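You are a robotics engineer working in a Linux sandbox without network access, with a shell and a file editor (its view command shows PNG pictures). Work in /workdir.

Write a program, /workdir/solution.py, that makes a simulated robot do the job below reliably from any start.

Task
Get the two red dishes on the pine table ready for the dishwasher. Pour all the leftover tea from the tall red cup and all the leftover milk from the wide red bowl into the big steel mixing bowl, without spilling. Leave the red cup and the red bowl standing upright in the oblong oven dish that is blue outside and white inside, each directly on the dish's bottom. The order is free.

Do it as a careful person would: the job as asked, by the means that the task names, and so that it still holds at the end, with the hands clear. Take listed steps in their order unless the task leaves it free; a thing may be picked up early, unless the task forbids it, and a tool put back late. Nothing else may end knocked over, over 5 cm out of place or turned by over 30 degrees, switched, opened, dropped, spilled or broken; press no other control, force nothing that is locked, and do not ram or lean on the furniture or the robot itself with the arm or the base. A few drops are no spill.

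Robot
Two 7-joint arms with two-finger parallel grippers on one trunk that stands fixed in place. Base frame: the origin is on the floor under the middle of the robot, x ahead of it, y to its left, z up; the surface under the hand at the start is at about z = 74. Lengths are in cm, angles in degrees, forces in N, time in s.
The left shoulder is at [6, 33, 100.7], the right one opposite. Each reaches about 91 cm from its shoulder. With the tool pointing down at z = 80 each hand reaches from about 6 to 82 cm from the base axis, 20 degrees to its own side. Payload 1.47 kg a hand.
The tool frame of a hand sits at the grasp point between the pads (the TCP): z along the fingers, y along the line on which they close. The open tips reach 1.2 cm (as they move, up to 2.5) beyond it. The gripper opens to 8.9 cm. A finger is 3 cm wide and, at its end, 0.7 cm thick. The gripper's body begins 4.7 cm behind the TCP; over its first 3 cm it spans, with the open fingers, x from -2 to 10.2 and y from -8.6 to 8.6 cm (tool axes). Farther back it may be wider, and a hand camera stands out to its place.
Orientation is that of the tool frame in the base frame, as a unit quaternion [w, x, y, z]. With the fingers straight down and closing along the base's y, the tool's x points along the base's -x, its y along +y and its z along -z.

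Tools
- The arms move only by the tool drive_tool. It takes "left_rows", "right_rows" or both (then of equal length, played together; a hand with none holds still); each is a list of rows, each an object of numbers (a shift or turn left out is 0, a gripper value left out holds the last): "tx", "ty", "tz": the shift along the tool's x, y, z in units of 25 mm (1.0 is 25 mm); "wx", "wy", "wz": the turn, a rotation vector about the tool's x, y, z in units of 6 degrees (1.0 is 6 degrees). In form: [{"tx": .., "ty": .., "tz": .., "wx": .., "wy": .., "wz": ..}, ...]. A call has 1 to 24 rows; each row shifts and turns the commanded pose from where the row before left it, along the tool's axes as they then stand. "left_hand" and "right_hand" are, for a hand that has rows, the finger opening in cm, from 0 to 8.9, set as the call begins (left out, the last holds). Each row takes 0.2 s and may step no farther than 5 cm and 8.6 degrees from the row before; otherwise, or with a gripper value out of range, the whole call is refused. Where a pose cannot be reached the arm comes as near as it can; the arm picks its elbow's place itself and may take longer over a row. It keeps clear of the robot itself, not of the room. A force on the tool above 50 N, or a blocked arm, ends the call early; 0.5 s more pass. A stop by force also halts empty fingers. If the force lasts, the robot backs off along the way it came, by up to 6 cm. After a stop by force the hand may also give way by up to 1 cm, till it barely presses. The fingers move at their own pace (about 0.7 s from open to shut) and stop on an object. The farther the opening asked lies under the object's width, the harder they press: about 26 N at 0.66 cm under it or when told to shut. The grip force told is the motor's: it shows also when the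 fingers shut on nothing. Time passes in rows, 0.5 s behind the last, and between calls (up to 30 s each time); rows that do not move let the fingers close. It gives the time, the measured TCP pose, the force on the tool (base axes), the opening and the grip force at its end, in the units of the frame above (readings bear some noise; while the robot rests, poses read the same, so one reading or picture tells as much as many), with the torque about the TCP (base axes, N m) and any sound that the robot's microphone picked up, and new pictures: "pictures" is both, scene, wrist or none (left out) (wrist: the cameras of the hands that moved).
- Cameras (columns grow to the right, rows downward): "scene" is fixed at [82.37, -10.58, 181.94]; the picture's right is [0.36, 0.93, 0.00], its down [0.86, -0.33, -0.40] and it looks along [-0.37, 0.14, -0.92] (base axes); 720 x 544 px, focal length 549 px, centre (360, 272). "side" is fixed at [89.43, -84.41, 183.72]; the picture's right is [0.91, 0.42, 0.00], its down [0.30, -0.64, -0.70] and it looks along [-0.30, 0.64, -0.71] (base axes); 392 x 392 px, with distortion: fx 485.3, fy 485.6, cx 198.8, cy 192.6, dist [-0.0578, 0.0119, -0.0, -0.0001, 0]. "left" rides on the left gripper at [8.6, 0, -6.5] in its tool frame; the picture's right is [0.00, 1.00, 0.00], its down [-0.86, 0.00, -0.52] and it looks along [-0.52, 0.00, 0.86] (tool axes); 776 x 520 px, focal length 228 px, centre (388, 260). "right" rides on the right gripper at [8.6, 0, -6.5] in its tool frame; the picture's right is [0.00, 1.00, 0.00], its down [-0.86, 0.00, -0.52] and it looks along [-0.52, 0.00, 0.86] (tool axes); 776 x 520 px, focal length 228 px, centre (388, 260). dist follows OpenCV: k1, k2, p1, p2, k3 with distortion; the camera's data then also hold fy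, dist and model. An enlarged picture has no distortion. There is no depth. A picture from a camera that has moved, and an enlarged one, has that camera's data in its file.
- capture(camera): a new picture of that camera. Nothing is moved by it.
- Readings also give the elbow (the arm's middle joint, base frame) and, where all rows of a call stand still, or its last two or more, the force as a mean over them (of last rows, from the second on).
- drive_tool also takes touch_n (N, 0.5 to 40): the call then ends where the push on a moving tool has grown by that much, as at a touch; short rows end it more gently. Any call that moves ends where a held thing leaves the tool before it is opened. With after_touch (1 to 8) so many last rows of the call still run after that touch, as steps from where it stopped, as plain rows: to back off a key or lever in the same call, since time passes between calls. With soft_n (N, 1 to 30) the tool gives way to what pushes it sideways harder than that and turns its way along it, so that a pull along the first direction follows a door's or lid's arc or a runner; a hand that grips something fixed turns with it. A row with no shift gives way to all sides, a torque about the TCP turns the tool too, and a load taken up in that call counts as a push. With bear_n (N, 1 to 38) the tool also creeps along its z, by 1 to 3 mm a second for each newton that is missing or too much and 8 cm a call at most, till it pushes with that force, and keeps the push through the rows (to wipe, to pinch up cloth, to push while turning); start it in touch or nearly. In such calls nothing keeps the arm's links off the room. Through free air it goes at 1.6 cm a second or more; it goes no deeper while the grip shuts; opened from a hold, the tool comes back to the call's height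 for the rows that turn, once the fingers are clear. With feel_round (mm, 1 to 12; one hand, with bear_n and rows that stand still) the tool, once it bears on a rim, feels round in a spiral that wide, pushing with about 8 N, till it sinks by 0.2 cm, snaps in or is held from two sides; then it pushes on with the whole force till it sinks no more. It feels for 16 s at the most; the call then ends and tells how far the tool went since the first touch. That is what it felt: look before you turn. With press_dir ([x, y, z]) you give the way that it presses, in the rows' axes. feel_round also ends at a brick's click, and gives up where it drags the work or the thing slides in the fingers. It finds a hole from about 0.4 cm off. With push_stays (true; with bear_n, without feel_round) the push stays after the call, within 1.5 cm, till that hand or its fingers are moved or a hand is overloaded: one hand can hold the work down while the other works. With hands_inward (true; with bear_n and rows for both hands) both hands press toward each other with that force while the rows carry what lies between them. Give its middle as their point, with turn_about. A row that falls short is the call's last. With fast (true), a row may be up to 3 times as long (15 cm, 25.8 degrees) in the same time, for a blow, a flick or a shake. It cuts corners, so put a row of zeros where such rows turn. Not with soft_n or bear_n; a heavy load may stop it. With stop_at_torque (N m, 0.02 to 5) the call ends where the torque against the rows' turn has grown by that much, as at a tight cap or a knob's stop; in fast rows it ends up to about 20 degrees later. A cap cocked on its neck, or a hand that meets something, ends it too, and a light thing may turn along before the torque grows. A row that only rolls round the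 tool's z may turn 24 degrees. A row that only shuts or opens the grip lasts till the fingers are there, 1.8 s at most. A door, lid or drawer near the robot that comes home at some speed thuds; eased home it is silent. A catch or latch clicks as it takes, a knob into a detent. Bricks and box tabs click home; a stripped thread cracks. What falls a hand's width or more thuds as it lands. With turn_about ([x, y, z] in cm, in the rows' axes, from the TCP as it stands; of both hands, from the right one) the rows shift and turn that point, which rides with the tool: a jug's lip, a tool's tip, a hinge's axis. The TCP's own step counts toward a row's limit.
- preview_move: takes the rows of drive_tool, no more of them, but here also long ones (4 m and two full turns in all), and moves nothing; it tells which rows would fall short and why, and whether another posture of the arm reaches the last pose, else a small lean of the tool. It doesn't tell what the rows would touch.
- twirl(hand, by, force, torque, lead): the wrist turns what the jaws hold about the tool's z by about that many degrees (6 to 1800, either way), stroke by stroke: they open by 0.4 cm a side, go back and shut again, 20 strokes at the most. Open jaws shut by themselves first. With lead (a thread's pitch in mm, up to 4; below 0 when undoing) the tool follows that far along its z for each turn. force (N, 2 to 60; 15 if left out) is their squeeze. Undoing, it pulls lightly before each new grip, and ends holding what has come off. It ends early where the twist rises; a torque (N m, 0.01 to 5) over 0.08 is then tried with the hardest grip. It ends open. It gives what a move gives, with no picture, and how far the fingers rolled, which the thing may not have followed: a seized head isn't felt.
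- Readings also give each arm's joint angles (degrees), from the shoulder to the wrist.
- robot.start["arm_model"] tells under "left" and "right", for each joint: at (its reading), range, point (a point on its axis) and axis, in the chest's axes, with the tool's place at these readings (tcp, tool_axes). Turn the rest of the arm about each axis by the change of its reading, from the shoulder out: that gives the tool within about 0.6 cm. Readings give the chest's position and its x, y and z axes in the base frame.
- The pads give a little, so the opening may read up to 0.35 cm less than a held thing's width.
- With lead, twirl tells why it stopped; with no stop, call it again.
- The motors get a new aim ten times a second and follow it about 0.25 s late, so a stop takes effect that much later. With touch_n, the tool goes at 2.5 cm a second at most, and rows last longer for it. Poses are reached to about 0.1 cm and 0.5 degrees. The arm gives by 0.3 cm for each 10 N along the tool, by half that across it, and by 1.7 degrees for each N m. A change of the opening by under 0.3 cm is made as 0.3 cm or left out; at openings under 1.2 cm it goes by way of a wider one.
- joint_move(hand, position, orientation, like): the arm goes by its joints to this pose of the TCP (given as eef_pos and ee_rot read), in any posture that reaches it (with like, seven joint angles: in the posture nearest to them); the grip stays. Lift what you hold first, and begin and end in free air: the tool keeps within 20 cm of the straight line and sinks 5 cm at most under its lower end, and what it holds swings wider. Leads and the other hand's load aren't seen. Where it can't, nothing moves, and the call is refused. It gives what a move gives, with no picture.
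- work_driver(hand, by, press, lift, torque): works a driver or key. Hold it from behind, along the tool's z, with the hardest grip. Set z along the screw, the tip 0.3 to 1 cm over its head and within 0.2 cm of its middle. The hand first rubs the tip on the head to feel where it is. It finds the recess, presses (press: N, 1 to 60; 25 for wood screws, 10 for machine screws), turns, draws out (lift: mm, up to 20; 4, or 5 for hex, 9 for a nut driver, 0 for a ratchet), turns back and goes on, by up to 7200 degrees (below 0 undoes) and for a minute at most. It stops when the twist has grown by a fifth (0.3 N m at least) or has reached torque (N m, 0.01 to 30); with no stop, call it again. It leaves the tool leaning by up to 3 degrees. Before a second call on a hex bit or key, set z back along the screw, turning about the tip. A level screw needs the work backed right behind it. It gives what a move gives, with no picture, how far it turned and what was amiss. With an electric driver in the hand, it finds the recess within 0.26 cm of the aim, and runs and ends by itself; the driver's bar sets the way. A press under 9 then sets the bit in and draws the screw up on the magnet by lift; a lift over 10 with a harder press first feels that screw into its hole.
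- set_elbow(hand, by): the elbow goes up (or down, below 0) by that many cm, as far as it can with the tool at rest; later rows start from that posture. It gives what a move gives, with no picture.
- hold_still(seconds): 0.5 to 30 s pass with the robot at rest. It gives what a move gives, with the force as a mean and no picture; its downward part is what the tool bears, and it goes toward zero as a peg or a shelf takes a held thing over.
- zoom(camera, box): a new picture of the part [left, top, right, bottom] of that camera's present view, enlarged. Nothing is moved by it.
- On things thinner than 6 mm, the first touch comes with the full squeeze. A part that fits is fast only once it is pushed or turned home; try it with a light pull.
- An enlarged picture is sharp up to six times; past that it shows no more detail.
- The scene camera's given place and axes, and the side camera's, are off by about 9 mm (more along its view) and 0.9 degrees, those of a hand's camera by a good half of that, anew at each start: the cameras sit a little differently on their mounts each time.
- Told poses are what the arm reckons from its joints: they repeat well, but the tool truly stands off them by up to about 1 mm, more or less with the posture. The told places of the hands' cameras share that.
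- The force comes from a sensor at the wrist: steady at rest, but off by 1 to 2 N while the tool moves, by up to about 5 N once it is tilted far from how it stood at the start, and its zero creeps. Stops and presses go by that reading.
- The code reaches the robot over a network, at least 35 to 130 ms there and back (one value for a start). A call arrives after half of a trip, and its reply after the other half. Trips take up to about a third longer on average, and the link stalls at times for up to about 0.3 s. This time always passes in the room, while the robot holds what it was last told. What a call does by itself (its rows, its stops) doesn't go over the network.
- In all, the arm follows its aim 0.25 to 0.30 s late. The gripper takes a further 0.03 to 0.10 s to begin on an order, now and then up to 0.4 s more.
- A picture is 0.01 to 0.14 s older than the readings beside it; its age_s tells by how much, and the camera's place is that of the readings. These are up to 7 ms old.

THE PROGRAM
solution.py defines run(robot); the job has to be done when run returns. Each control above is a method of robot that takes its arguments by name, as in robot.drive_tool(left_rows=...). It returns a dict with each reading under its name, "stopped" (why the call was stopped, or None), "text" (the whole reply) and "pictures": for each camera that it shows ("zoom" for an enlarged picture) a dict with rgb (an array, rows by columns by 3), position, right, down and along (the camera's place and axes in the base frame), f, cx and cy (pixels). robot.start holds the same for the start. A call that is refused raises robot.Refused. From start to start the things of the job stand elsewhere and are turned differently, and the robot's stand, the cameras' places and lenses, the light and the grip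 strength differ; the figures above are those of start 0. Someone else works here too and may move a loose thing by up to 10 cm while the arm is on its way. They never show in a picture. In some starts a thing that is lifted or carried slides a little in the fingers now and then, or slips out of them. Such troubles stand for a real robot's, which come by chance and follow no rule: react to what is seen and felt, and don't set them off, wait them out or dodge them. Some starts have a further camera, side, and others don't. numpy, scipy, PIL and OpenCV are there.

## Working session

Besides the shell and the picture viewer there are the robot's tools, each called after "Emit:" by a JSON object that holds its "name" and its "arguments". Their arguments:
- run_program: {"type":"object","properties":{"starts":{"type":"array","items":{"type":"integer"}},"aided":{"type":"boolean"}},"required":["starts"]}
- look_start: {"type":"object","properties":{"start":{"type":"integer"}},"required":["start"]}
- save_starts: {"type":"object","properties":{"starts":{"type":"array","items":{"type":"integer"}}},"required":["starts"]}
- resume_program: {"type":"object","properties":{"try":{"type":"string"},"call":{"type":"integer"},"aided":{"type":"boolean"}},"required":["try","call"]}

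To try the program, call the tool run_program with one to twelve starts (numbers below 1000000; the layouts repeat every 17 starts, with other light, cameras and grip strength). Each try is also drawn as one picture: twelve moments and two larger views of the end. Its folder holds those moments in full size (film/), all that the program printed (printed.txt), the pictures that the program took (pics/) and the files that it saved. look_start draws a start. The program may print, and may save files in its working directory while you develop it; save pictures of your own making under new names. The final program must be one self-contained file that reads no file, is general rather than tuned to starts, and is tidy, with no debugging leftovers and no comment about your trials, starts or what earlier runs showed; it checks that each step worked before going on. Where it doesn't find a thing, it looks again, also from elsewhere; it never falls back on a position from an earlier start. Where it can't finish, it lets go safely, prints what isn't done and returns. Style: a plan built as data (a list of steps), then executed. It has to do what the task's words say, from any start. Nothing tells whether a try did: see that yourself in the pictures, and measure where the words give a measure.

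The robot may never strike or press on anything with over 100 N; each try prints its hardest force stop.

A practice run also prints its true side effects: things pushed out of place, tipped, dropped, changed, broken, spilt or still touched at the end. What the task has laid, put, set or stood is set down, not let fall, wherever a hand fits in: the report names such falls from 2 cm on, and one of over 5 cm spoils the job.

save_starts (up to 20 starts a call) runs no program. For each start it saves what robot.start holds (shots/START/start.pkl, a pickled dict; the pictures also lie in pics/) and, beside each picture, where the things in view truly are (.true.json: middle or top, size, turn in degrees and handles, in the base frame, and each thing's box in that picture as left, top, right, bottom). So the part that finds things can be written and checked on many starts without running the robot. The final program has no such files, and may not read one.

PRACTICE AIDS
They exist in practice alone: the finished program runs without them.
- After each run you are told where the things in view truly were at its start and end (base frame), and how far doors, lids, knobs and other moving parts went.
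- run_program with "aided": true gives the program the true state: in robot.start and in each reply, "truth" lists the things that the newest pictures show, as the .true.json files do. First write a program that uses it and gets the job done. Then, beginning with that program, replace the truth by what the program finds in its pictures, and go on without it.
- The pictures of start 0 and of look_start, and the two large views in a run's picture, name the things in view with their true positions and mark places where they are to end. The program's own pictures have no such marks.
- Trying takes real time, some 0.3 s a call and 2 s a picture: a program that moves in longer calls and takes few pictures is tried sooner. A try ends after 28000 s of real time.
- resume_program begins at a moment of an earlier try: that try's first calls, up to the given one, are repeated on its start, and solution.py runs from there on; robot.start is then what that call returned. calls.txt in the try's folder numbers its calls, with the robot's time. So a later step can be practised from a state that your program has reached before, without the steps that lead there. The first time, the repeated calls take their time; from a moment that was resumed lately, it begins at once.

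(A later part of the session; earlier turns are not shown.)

View /workdir/pics/v1.png

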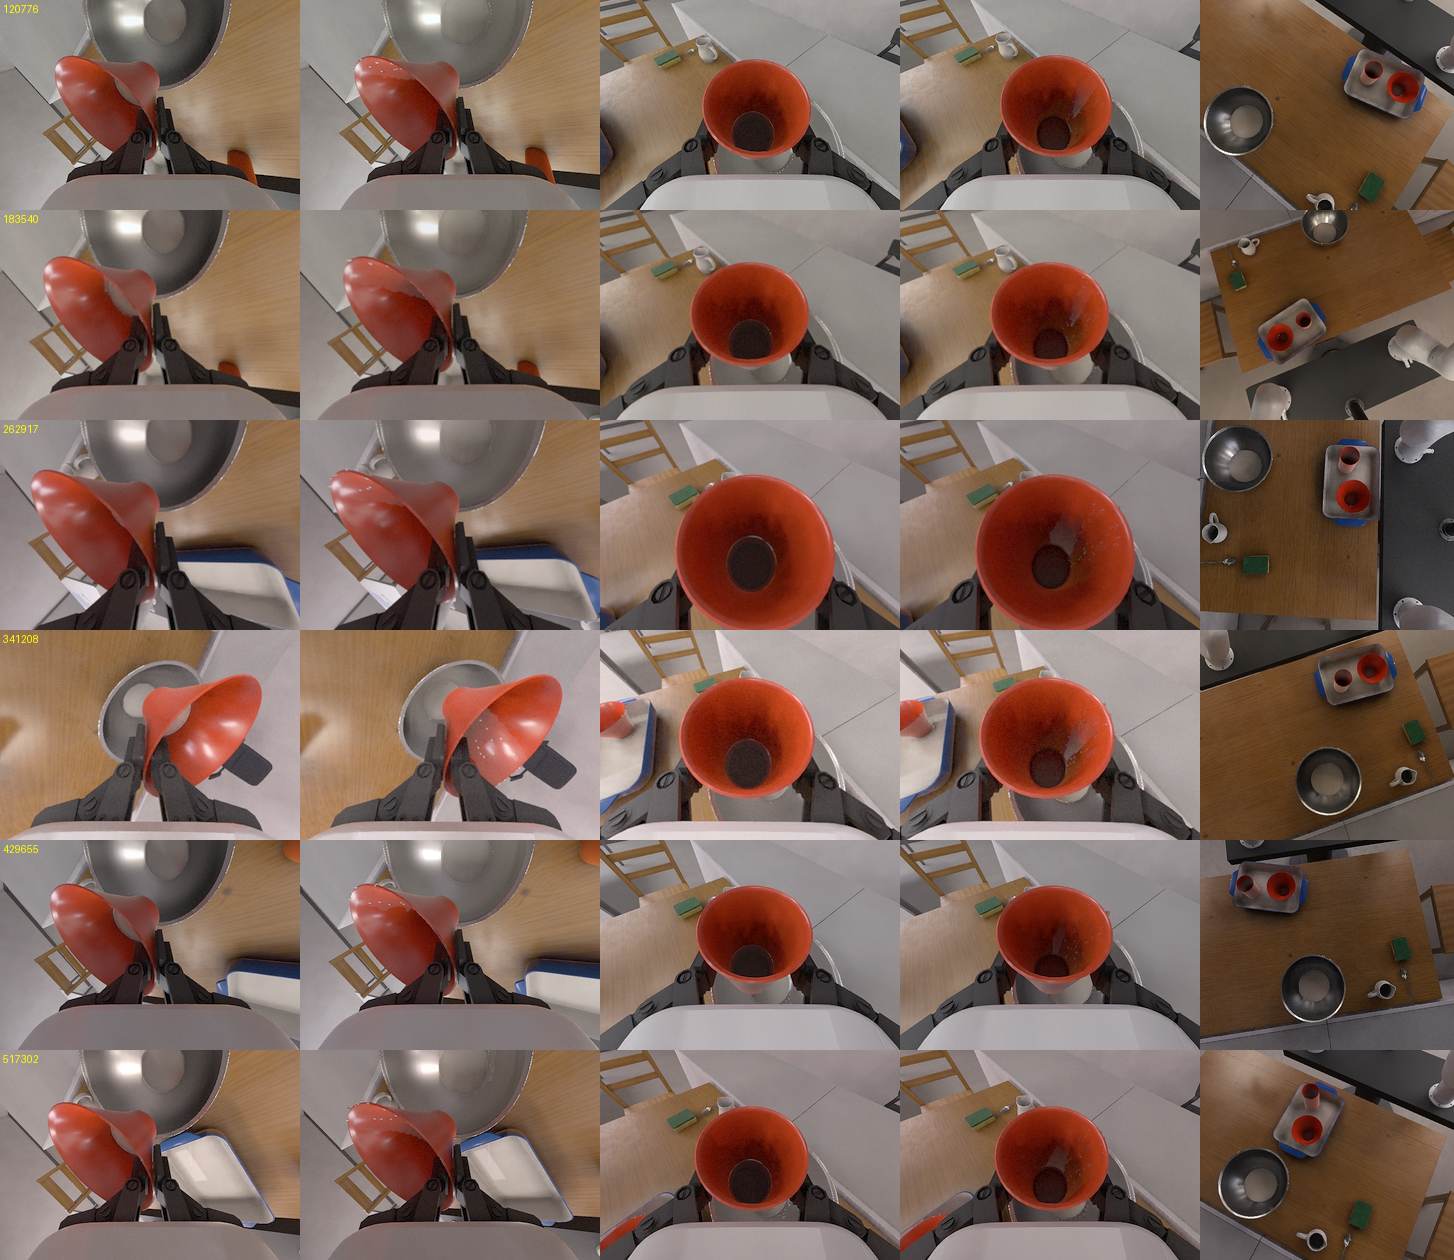

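View /workdir/pics/v2.png

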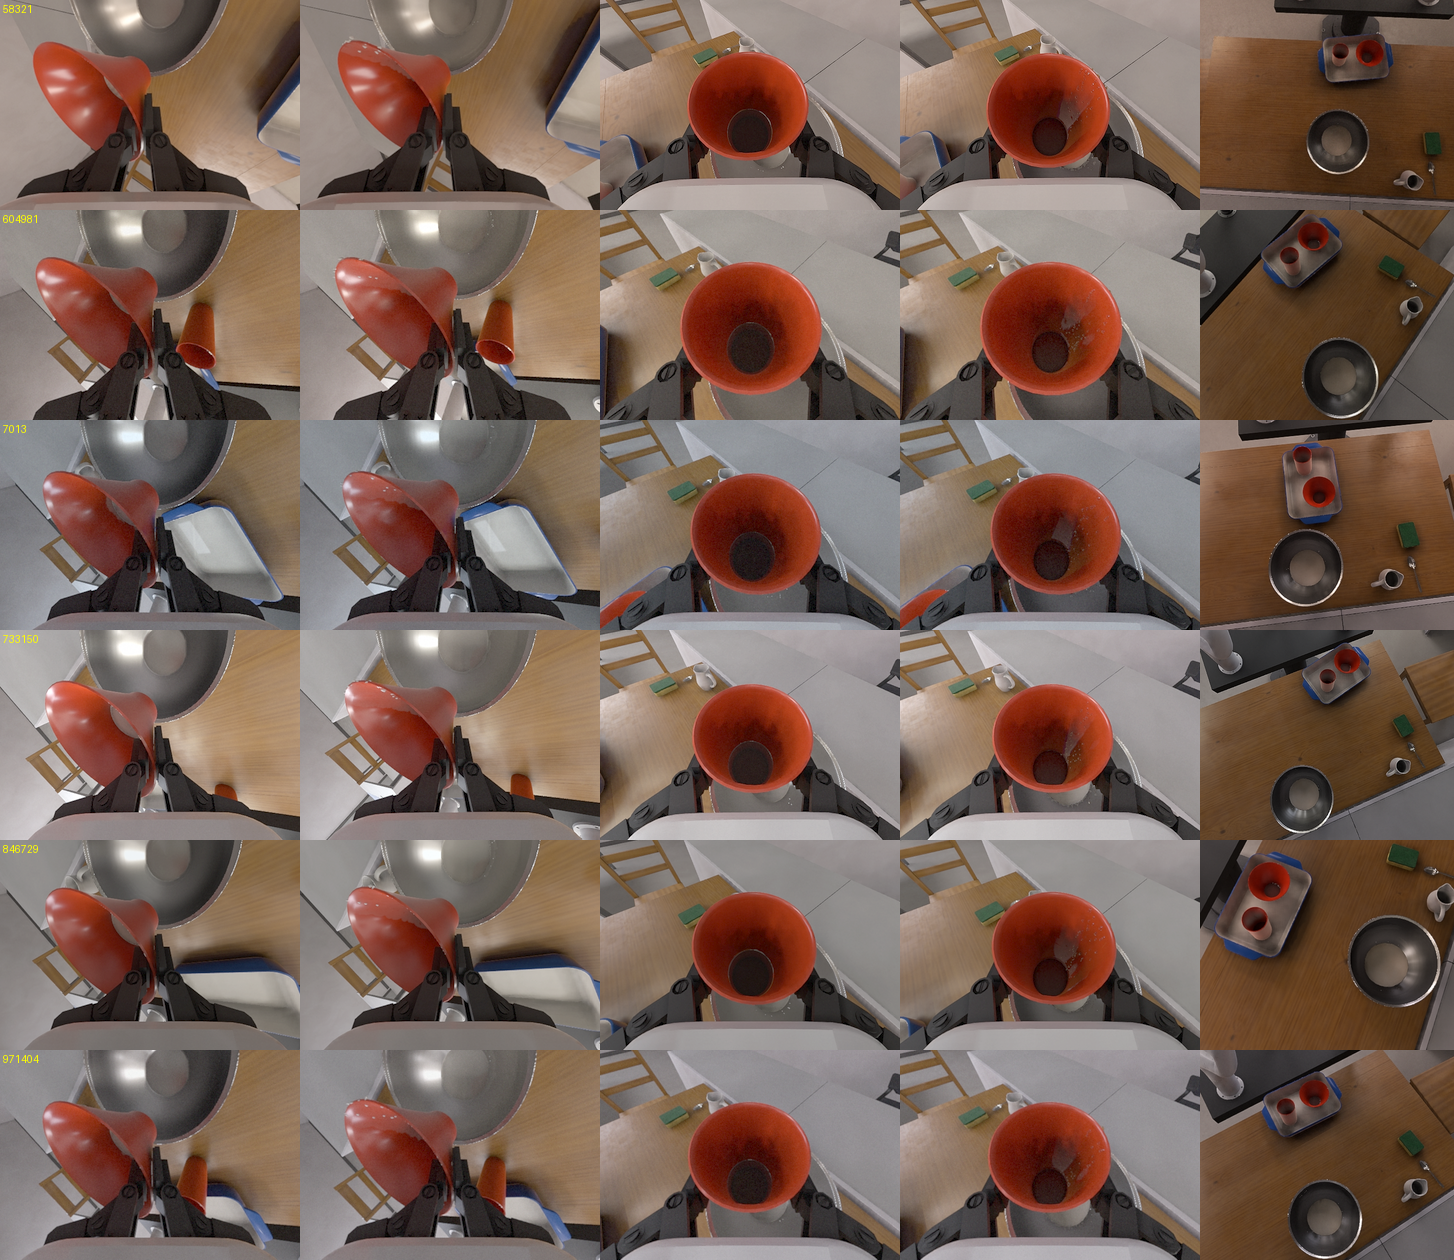

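Emit:
{"name": "run_program", "arguments": {"starts": [10387,71522,155265,255362,379786,490922,596749,713846,804290,884140,944435,986015], "aided": false}}

```text
start 10387: the program ran to its end; ended at 172 s after 95 calls; force stops 0; side effects: none; picture: runs/027_start10387/film.png
truly, at the start (base frame, cm): red cup middle [61.9, -27.2, 81.3], turned 53.0 degrees; steel mixing bowl middle [73.0, -4.4, 80.2], turned 103.0 degrees; oven dish middle [32.4, -2.4, 77.0], turned 93.0 degrees; red bowl middle [71.9, 20.6, 78.5], turned -98.0 degrees
truly, at the end (base frame, cm): red cup middle [34.9, -9.4, 81.9], turned 126.0 degrees; steel mixing bowl middle [73.0, -4.4, 80.2], turned 103.0 degrees; oven dish middle [32.4, -2.4, 77.0], turned 93.0 degrees; red bowl middle [31.7, 4.0, 79.1], turned -52.0 degrees
all done

start 71522: the program ran to its end; ended at 183 s after 91 calls; force stops 0; side effects: none; picture: runs/027_start71522/film.png
truly, at the start (base frame, cm): red cup middle [34.1, -40.5, 81.3], turned 22.0 degrees; steel mixing bowl middle [71.5, -26.6, 80.2], turned -74.0 degrees; oven dish middle [34.5, 7.9, 77.0], turned 161.0 degrees; red bowl middle [63.2, 0.8, 78.5], turned 91.0 degrees
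truly, at the end (base frame, cm): red cup middle [26.6, 7.9, 81.9], turned 49.0 degrees; steel mixing bowl middle [71.5, -26.6, 80.2], turned -74.0 degrees; oven dish middle [34.5, 7.9, 77.0], turned 161.0 degrees; red bowl middle [40.7, 5.5, 79.1], turned 79.0 degrees
all done

start 155265: the program ran to its end; ended at 162 s after 85 calls; force stops 0; side effects: none; picture: runs/027_start155265/film.png
truly, at the start (base frame, cm): red cup middle [55.3, -42.8, 81.3], turned -134.0 degrees; steel mixing bowl middle [70.0, -19.7, 80.2], turned 180.0 degrees; oven dish middle [36.9, 1.1, 77.0], turned -76.0 degrees; red bowl middle [63.5, 3.1, 78.5], turned 102.0 degrees
truly, at the end (base frame, cm): red cup middle [37.9, -6.0, 81.9], turned -85.0 degrees; steel mixing bowl middle [70.0, -19.7, 80.2], turned 180.0 degrees; oven dish middle [36.9, 1.1, 77.0], turned -76.0 degrees; red bowl middle [37.2, 7.8, 79.1], turned 110.0 degrees
all done

start 255362: the program ran to its end; ended at 170 s after 90 calls; force stops 0; side effects: none; picture: runs/027_start255362/film.png
truly, at the start (base frame, cm): red cup middle [64.6, -40.9, 81.3], turned -50.0 degrees; steel mixing bowl middle [70.0, -18.4, 80.2], turned 180.0 degrees; oven dish middle [27.9, 0.6, 77.0], turned 92.0 degrees; red bowl middle [56.7, 7.9, 78.5], turned -175.0 degrees
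truly, at the end (base frame, cm): red cup middle [29.7, -7.1, 81.9], turned 44.0 degrees; steel mixing bowl middle [70.0, -18.4, 80.2], turned 180.0 degrees; oven dish middle [27.9, 0.6, 77.0], turned 92.0 degrees; red bowl middle [26.7, 6.2, 79.1], turned -141.0 degrees
all done

start 379786: the program ran to its end; ended at 171 s after 92 calls; force stops 0; side effects: none; picture: runs/027_start379786/film.png
truly, at the start (base frame, cm): red cup middle [58.7, -26.8, 81.3], turned -173.0 degrees; steel mixing bowl middle [69.3, -6.6, 80.2], turned -7.0 degrees; oven dish middle [30.5, -4.4, 77.0], turned -90.0 degrees; red bowl middle [46.9, 23.8, 78.5], turned -44.0 degrees
truly, at the end (base frame, cm): red cup middle [32.2, -11.5, 81.9], turned -121.0 degrees; steel mixing bowl middle [69.3, -6.6, 80.2], turned -7.0 degrees; oven dish middle [30.5, -4.4, 77.0], turned -90.0 degrees; red bowl middle [29.6, 1.6, 79.1], turned -13.0 degrees
all done

start 490922: the program ran to its end; ended at 173 s after 88 calls; force stops 0; side effects: none; picture: runs/027_start490922/film.png
truly, at the start (base frame, cm): red cup middle [57.6, -36.5, 81.3], turned -119.0 degrees; steel mixing bowl middle [76.2, -11.1, 80.2], turned -92.0 degrees; oven dish middle [30.5, -6.8, 77.0], turned -90.0 degrees; red bowl middle [56.1, 13.0, 78.5], turned 133.0 degrees
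truly, at the end (base frame, cm): red cup middle [32.3, -13.4, 81.9], turned -45.0 degrees; steel mixing bowl middle [76.2, -11.1, 80.2], turned -92.0 degrees; oven dish middle [30.5, -6.8, 77.0], turned -90.0 degrees; red bowl middle [30.1, -0.3, 79.1], turned 173.0 degrees
all done

start 596749: the program ran to its end; ended at 178 s after 89 calls; force stops 0; side effects: none; picture: runs/027_start596749/film.png
truly, at the start (base frame, cm): red cup middle [49.0, -30.3, 81.3], turned -64.0 degrees; steel mixing bowl middle [66.5, -9.1, 80.2], turned 87.0 degrees; oven dish middle [29.5, -12.7, 77.0], turned 83.0 degrees; red bowl middle [65.5, 15.5, 78.5], turned 91.0 degrees
truly, at the end (base frame, cm): red cup middle [27.9, -20.1, 81.9], turned -124.0 degrees; steel mixing bowl middle [66.5, -9.1, 80.2], turned 87.0 degrees; oven dish middle [29.5, -12.7, 77.0], turned 83.0 degrees; red bowl middle [30.6, -5.7, 79.1], turned 114.0 degrees
all done

start 713846: the program ran to its end; ended at 171 s after 87 calls; force stops 0; side effects: none; picture: runs/027_start713846/film.png
truly, at the start (base frame, cm): red cup middle [51.4, -22.6, 81.3], turned 101.0 degrees; steel mixing bowl middle [73.1, -19.2, 80.2], turned 96.0 degrees; oven dish middle [30.5, -8.9, 77.0], turned -90.0 degrees; red bowl middle [54.9, 8.5, 78.5], turned -9.0 degrees
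truly, at the end (base frame, cm): red cup middle [32.8, -16.4, 81.9], turned 144.0 degrees; steel mixing bowl middle [73.1, -19.2, 80.2], turned 96.0 degrees; oven dish middle [30.5, -8.9, 77.0], turned -90.0 degrees; red bowl middle [30.1, -3.0, 79.1], turned 33.0 degrees
all done

start 804290: the program ran to its end; ended at 177 s after 87 calls; force stops 0; side effects: none; picture: runs/027_start804290/film.png
truly, at the start (base frame, cm): red cup middle [34.1, -40.5, 81.3], turned 22.0 degrees; steel mixing bowl middle [71.5, -26.6, 80.2], turned -74.0 degrees; oven dish middle [34.5, 7.9, 77.0], turned 161.0 degrees; red bowl middle [63.2, 0.8, 78.5], turned 91.0 degrees
truly, at the end (base frame, cm): red cup middle [25.9, 8.0, 81.9], turned 72.0 degrees; steel mixing bowl middle [71.5, -26.6, 80.2], turned -74.0 degrees; oven dish middle [34.5, 7.9, 77.0], turned 161.0 degrees; red bowl middle [40.2, 5.5, 79.1], turned 79.0 degrees
all done

start 884140: the program ran to its end; ended at 175 s after 88 calls; force stops 0; side effects: none; picture: runs/027_start884140/film.png
truly, at the start (base frame, cm): red cup middle [55.3, -42.8, 81.3], turned -134.0 degrees; steel mixing bowl middle [70.0, -19.7, 80.2], turned -180.0 degrees; oven dish middle [36.9, 1.1, 77.0], turned -76.0 degrees; red bowl middle [63.5, 3.1, 78.5], turned 102.0 degrees; sponge middle [65.5, 18.3, 75.6]
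truly, at the end (base frame, cm): red cup middle [38.7, -6.1, 81.9], turned -79.0 degrees; steel mixing bowl middle [70.0, -19.7, 80.2], turned -180.0 degrees; oven dish middle [36.9, 1.1, 77.0], turned -76.0 degrees; red bowl middle [38.0, 6.9, 79.1], turned 107.0 degrees
all done

start 944435: the program ran to its end; ended at 178 s after 92 calls; force stops 0; side effects: none; picture: runs/027_start944435/film.png
truly, at the start (base frame, cm): red cup middle [61.9, -27.2, 81.3], turned 53.0 degrees; steel mixing bowl middle [73.0, -4.4, 80.2], turned 103.0 degrees; oven dish middle [32.4, -2.4, 77.0], turned 93.0 degrees; red bowl middle [71.9, 20.6, 78.5], turned -98.0 degrees
truly, at the end (base frame, cm): red cup middle [35.3, -9.4, 81.9], turned 125.0 degrees; steel mixing bowl middle [73.0, -4.4, 80.2], turned 103.0 degrees; oven dish middle [32.4, -2.4, 77.0], turned 93.0 degrees; red bowl middle [32.3, 3.8, 79.1], turned -53.0 degrees
all done

start 986015: the program ran to its end; ended at 175 s after 94 calls; force stops 0; side effects: none; picture: runs/027_start986015/film.png
truly, at the start (base frame, cm): red cup middle [49.0, -30.3, 81.3], turned -64.0 degrees; steel mixing bowl middle [66.5, -9.1, 80.2], turned 87.0 degrees; oven dish middle [29.5, -12.7, 77.0], turned 83.0 degrees; red bowl middle [65.5, 15.5, 78.5], turned 91.0 degrees
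truly, at the end (base frame, cm): red cup middle [27.4, -20.8, 81.9], turned -122.0 degrees; steel mixing bowl middle [66.5, -9.1, 80.2], turned 87.0 degrees; oven dish middle [29.5, -12.7, 77.0], turned 83.0 degrees; red bowl middle [30.1, -7.0, 79.1], turned 49.0 degrees
all done
```

```bash
cd /workdir; python dev/endcheck.py 027 0 6 pics/v1.png; python dev/endcheck.py 027 6 12 pics/v2.png; md5sum solution.py runs/026_start7013/solution.py runs/027_start986015/solution.py; cat runs/02[67]_start*/printed.txt | sort | uniq -c; grep -n -i "start [0-9]\|trial\|debug\|TODO\|open(" solution.py
```

```text
05fb2d7641fa17e2c2af1461dc06e8c2  solution.py
05fb2d7641fa17e2c2af1461dc06e8c2  runs/026_start7013/solution.py
05fb2d7641fa17e2c2af1461dc06e8c2  runs/027_start986015/solution.py
     24 all done
684:        step, trials = np.zeros(6), np.r_[np.zeros((1, 6)), np.eye(6) * 1e-3]
686:            moved = carry_all(frame @ nudge((step + trials) * spread), rings)
```

View /workdir/pics/v1.png

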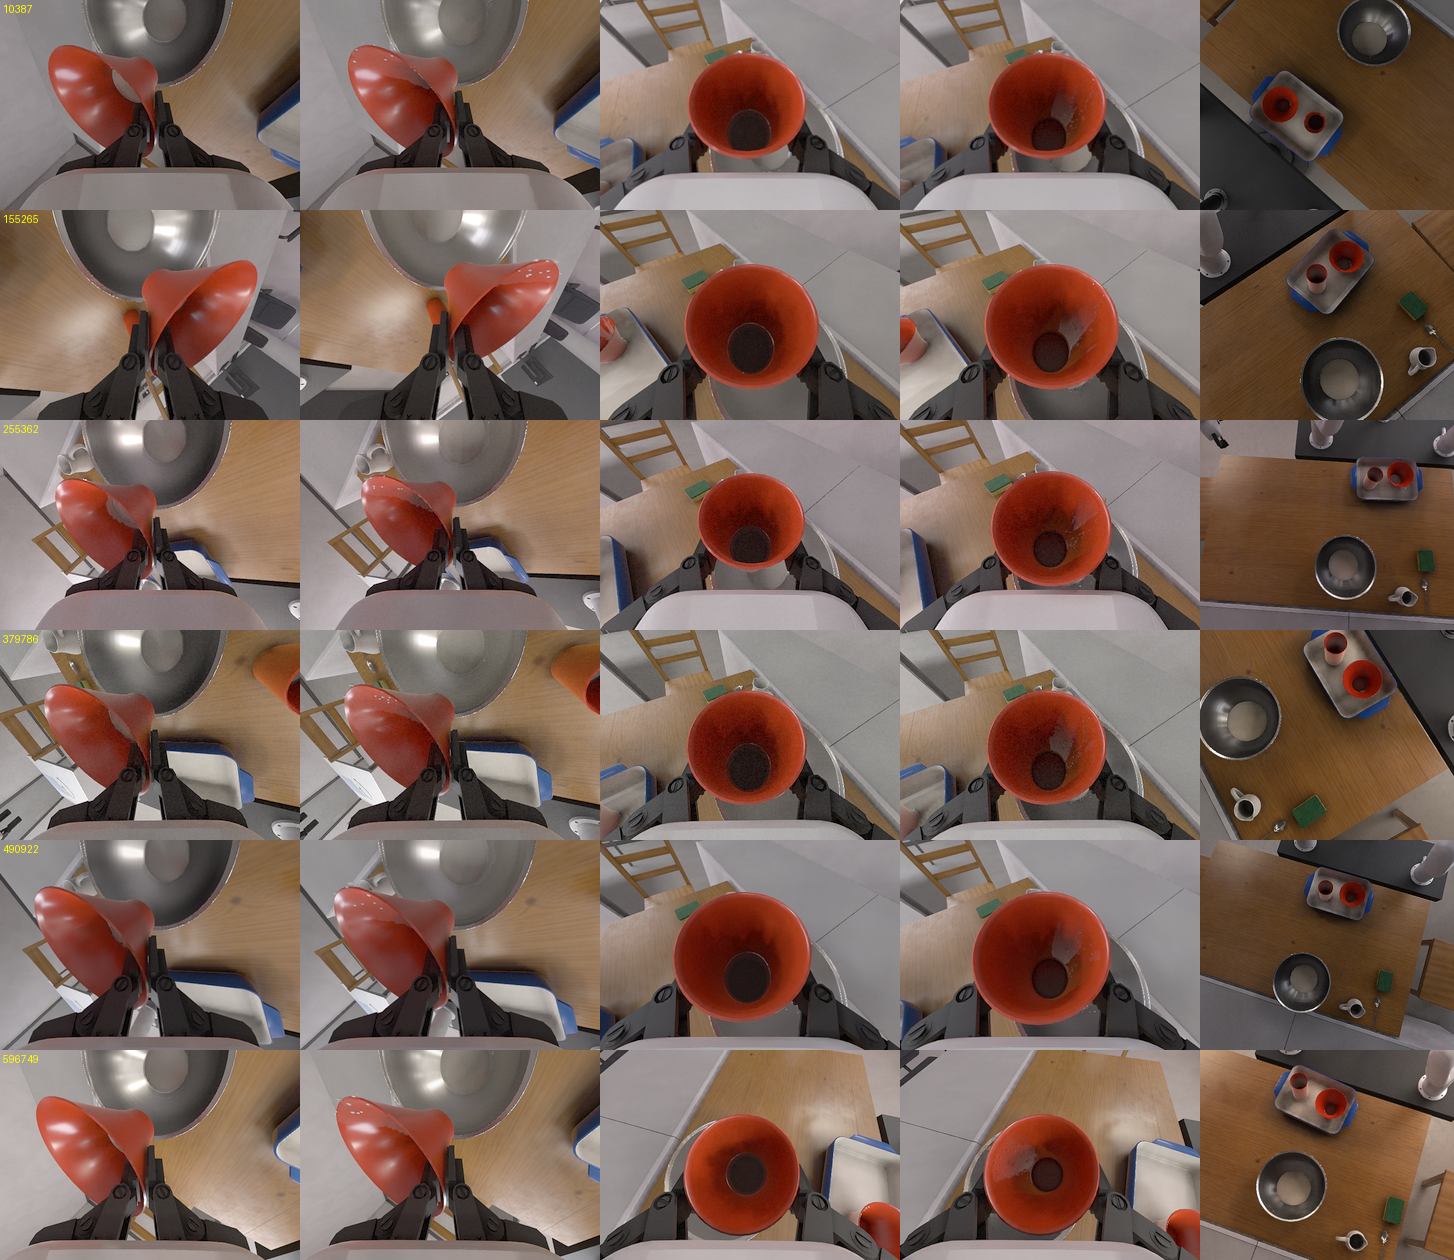

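View /workdir/pics/v2.png

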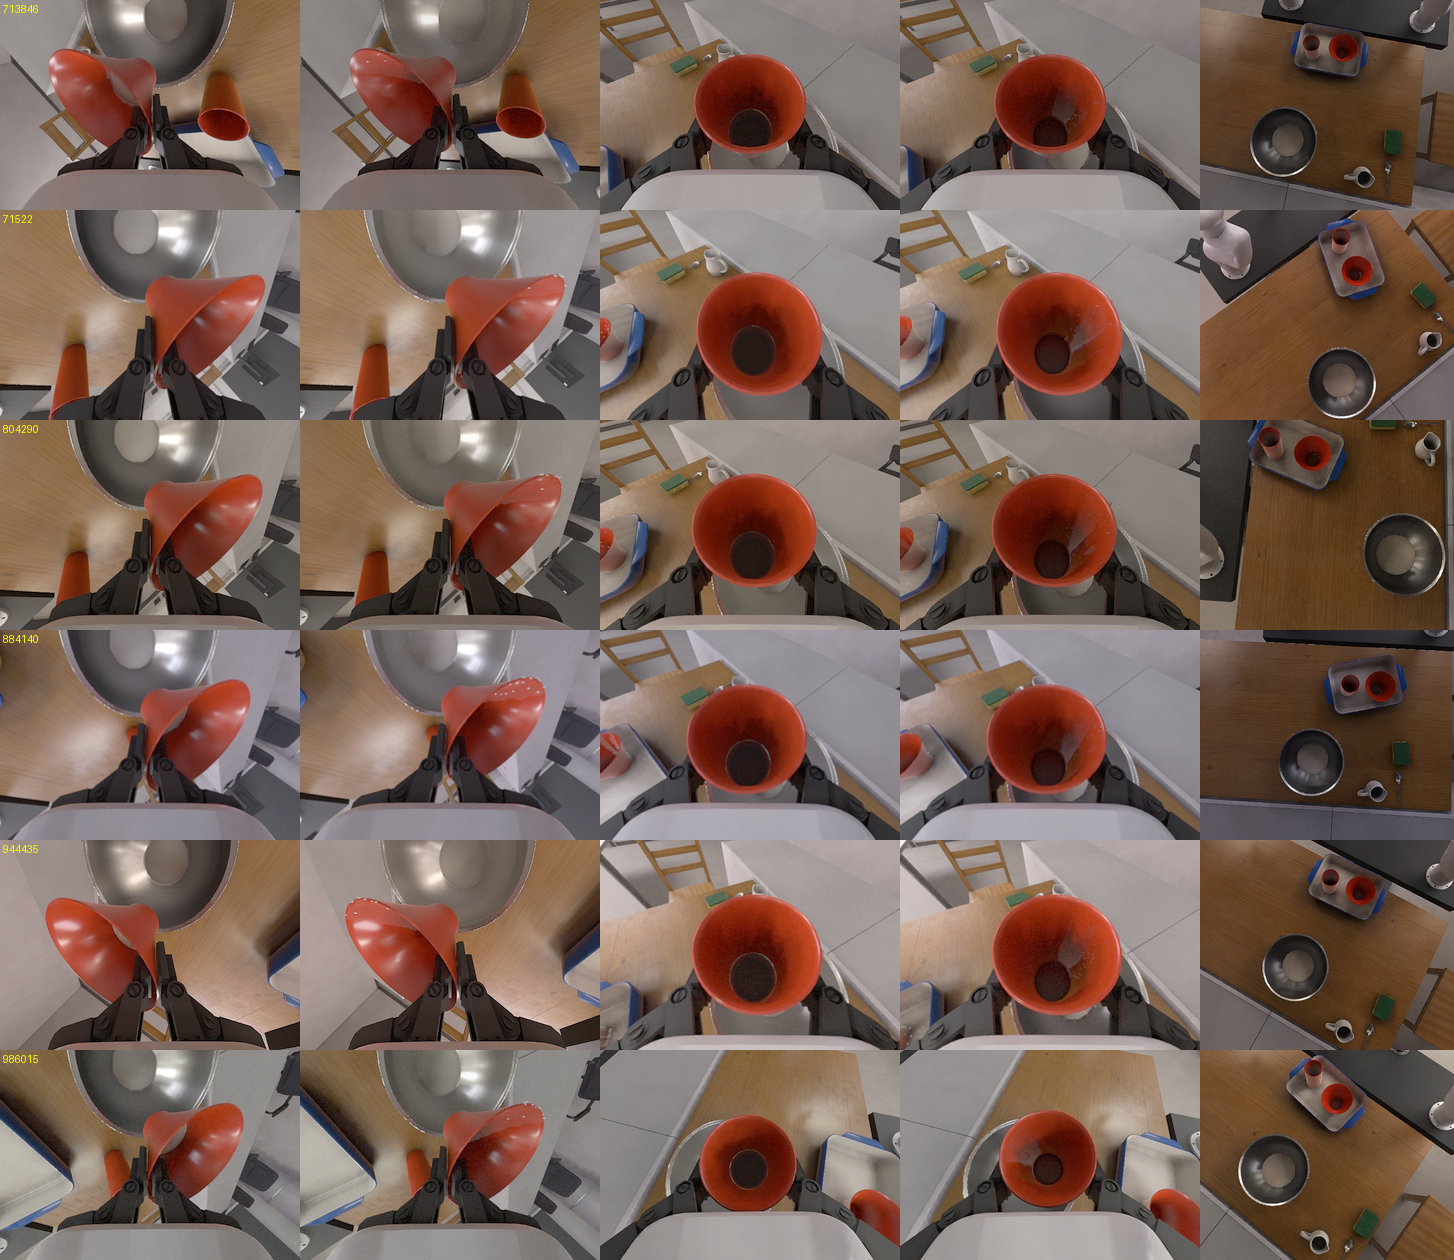

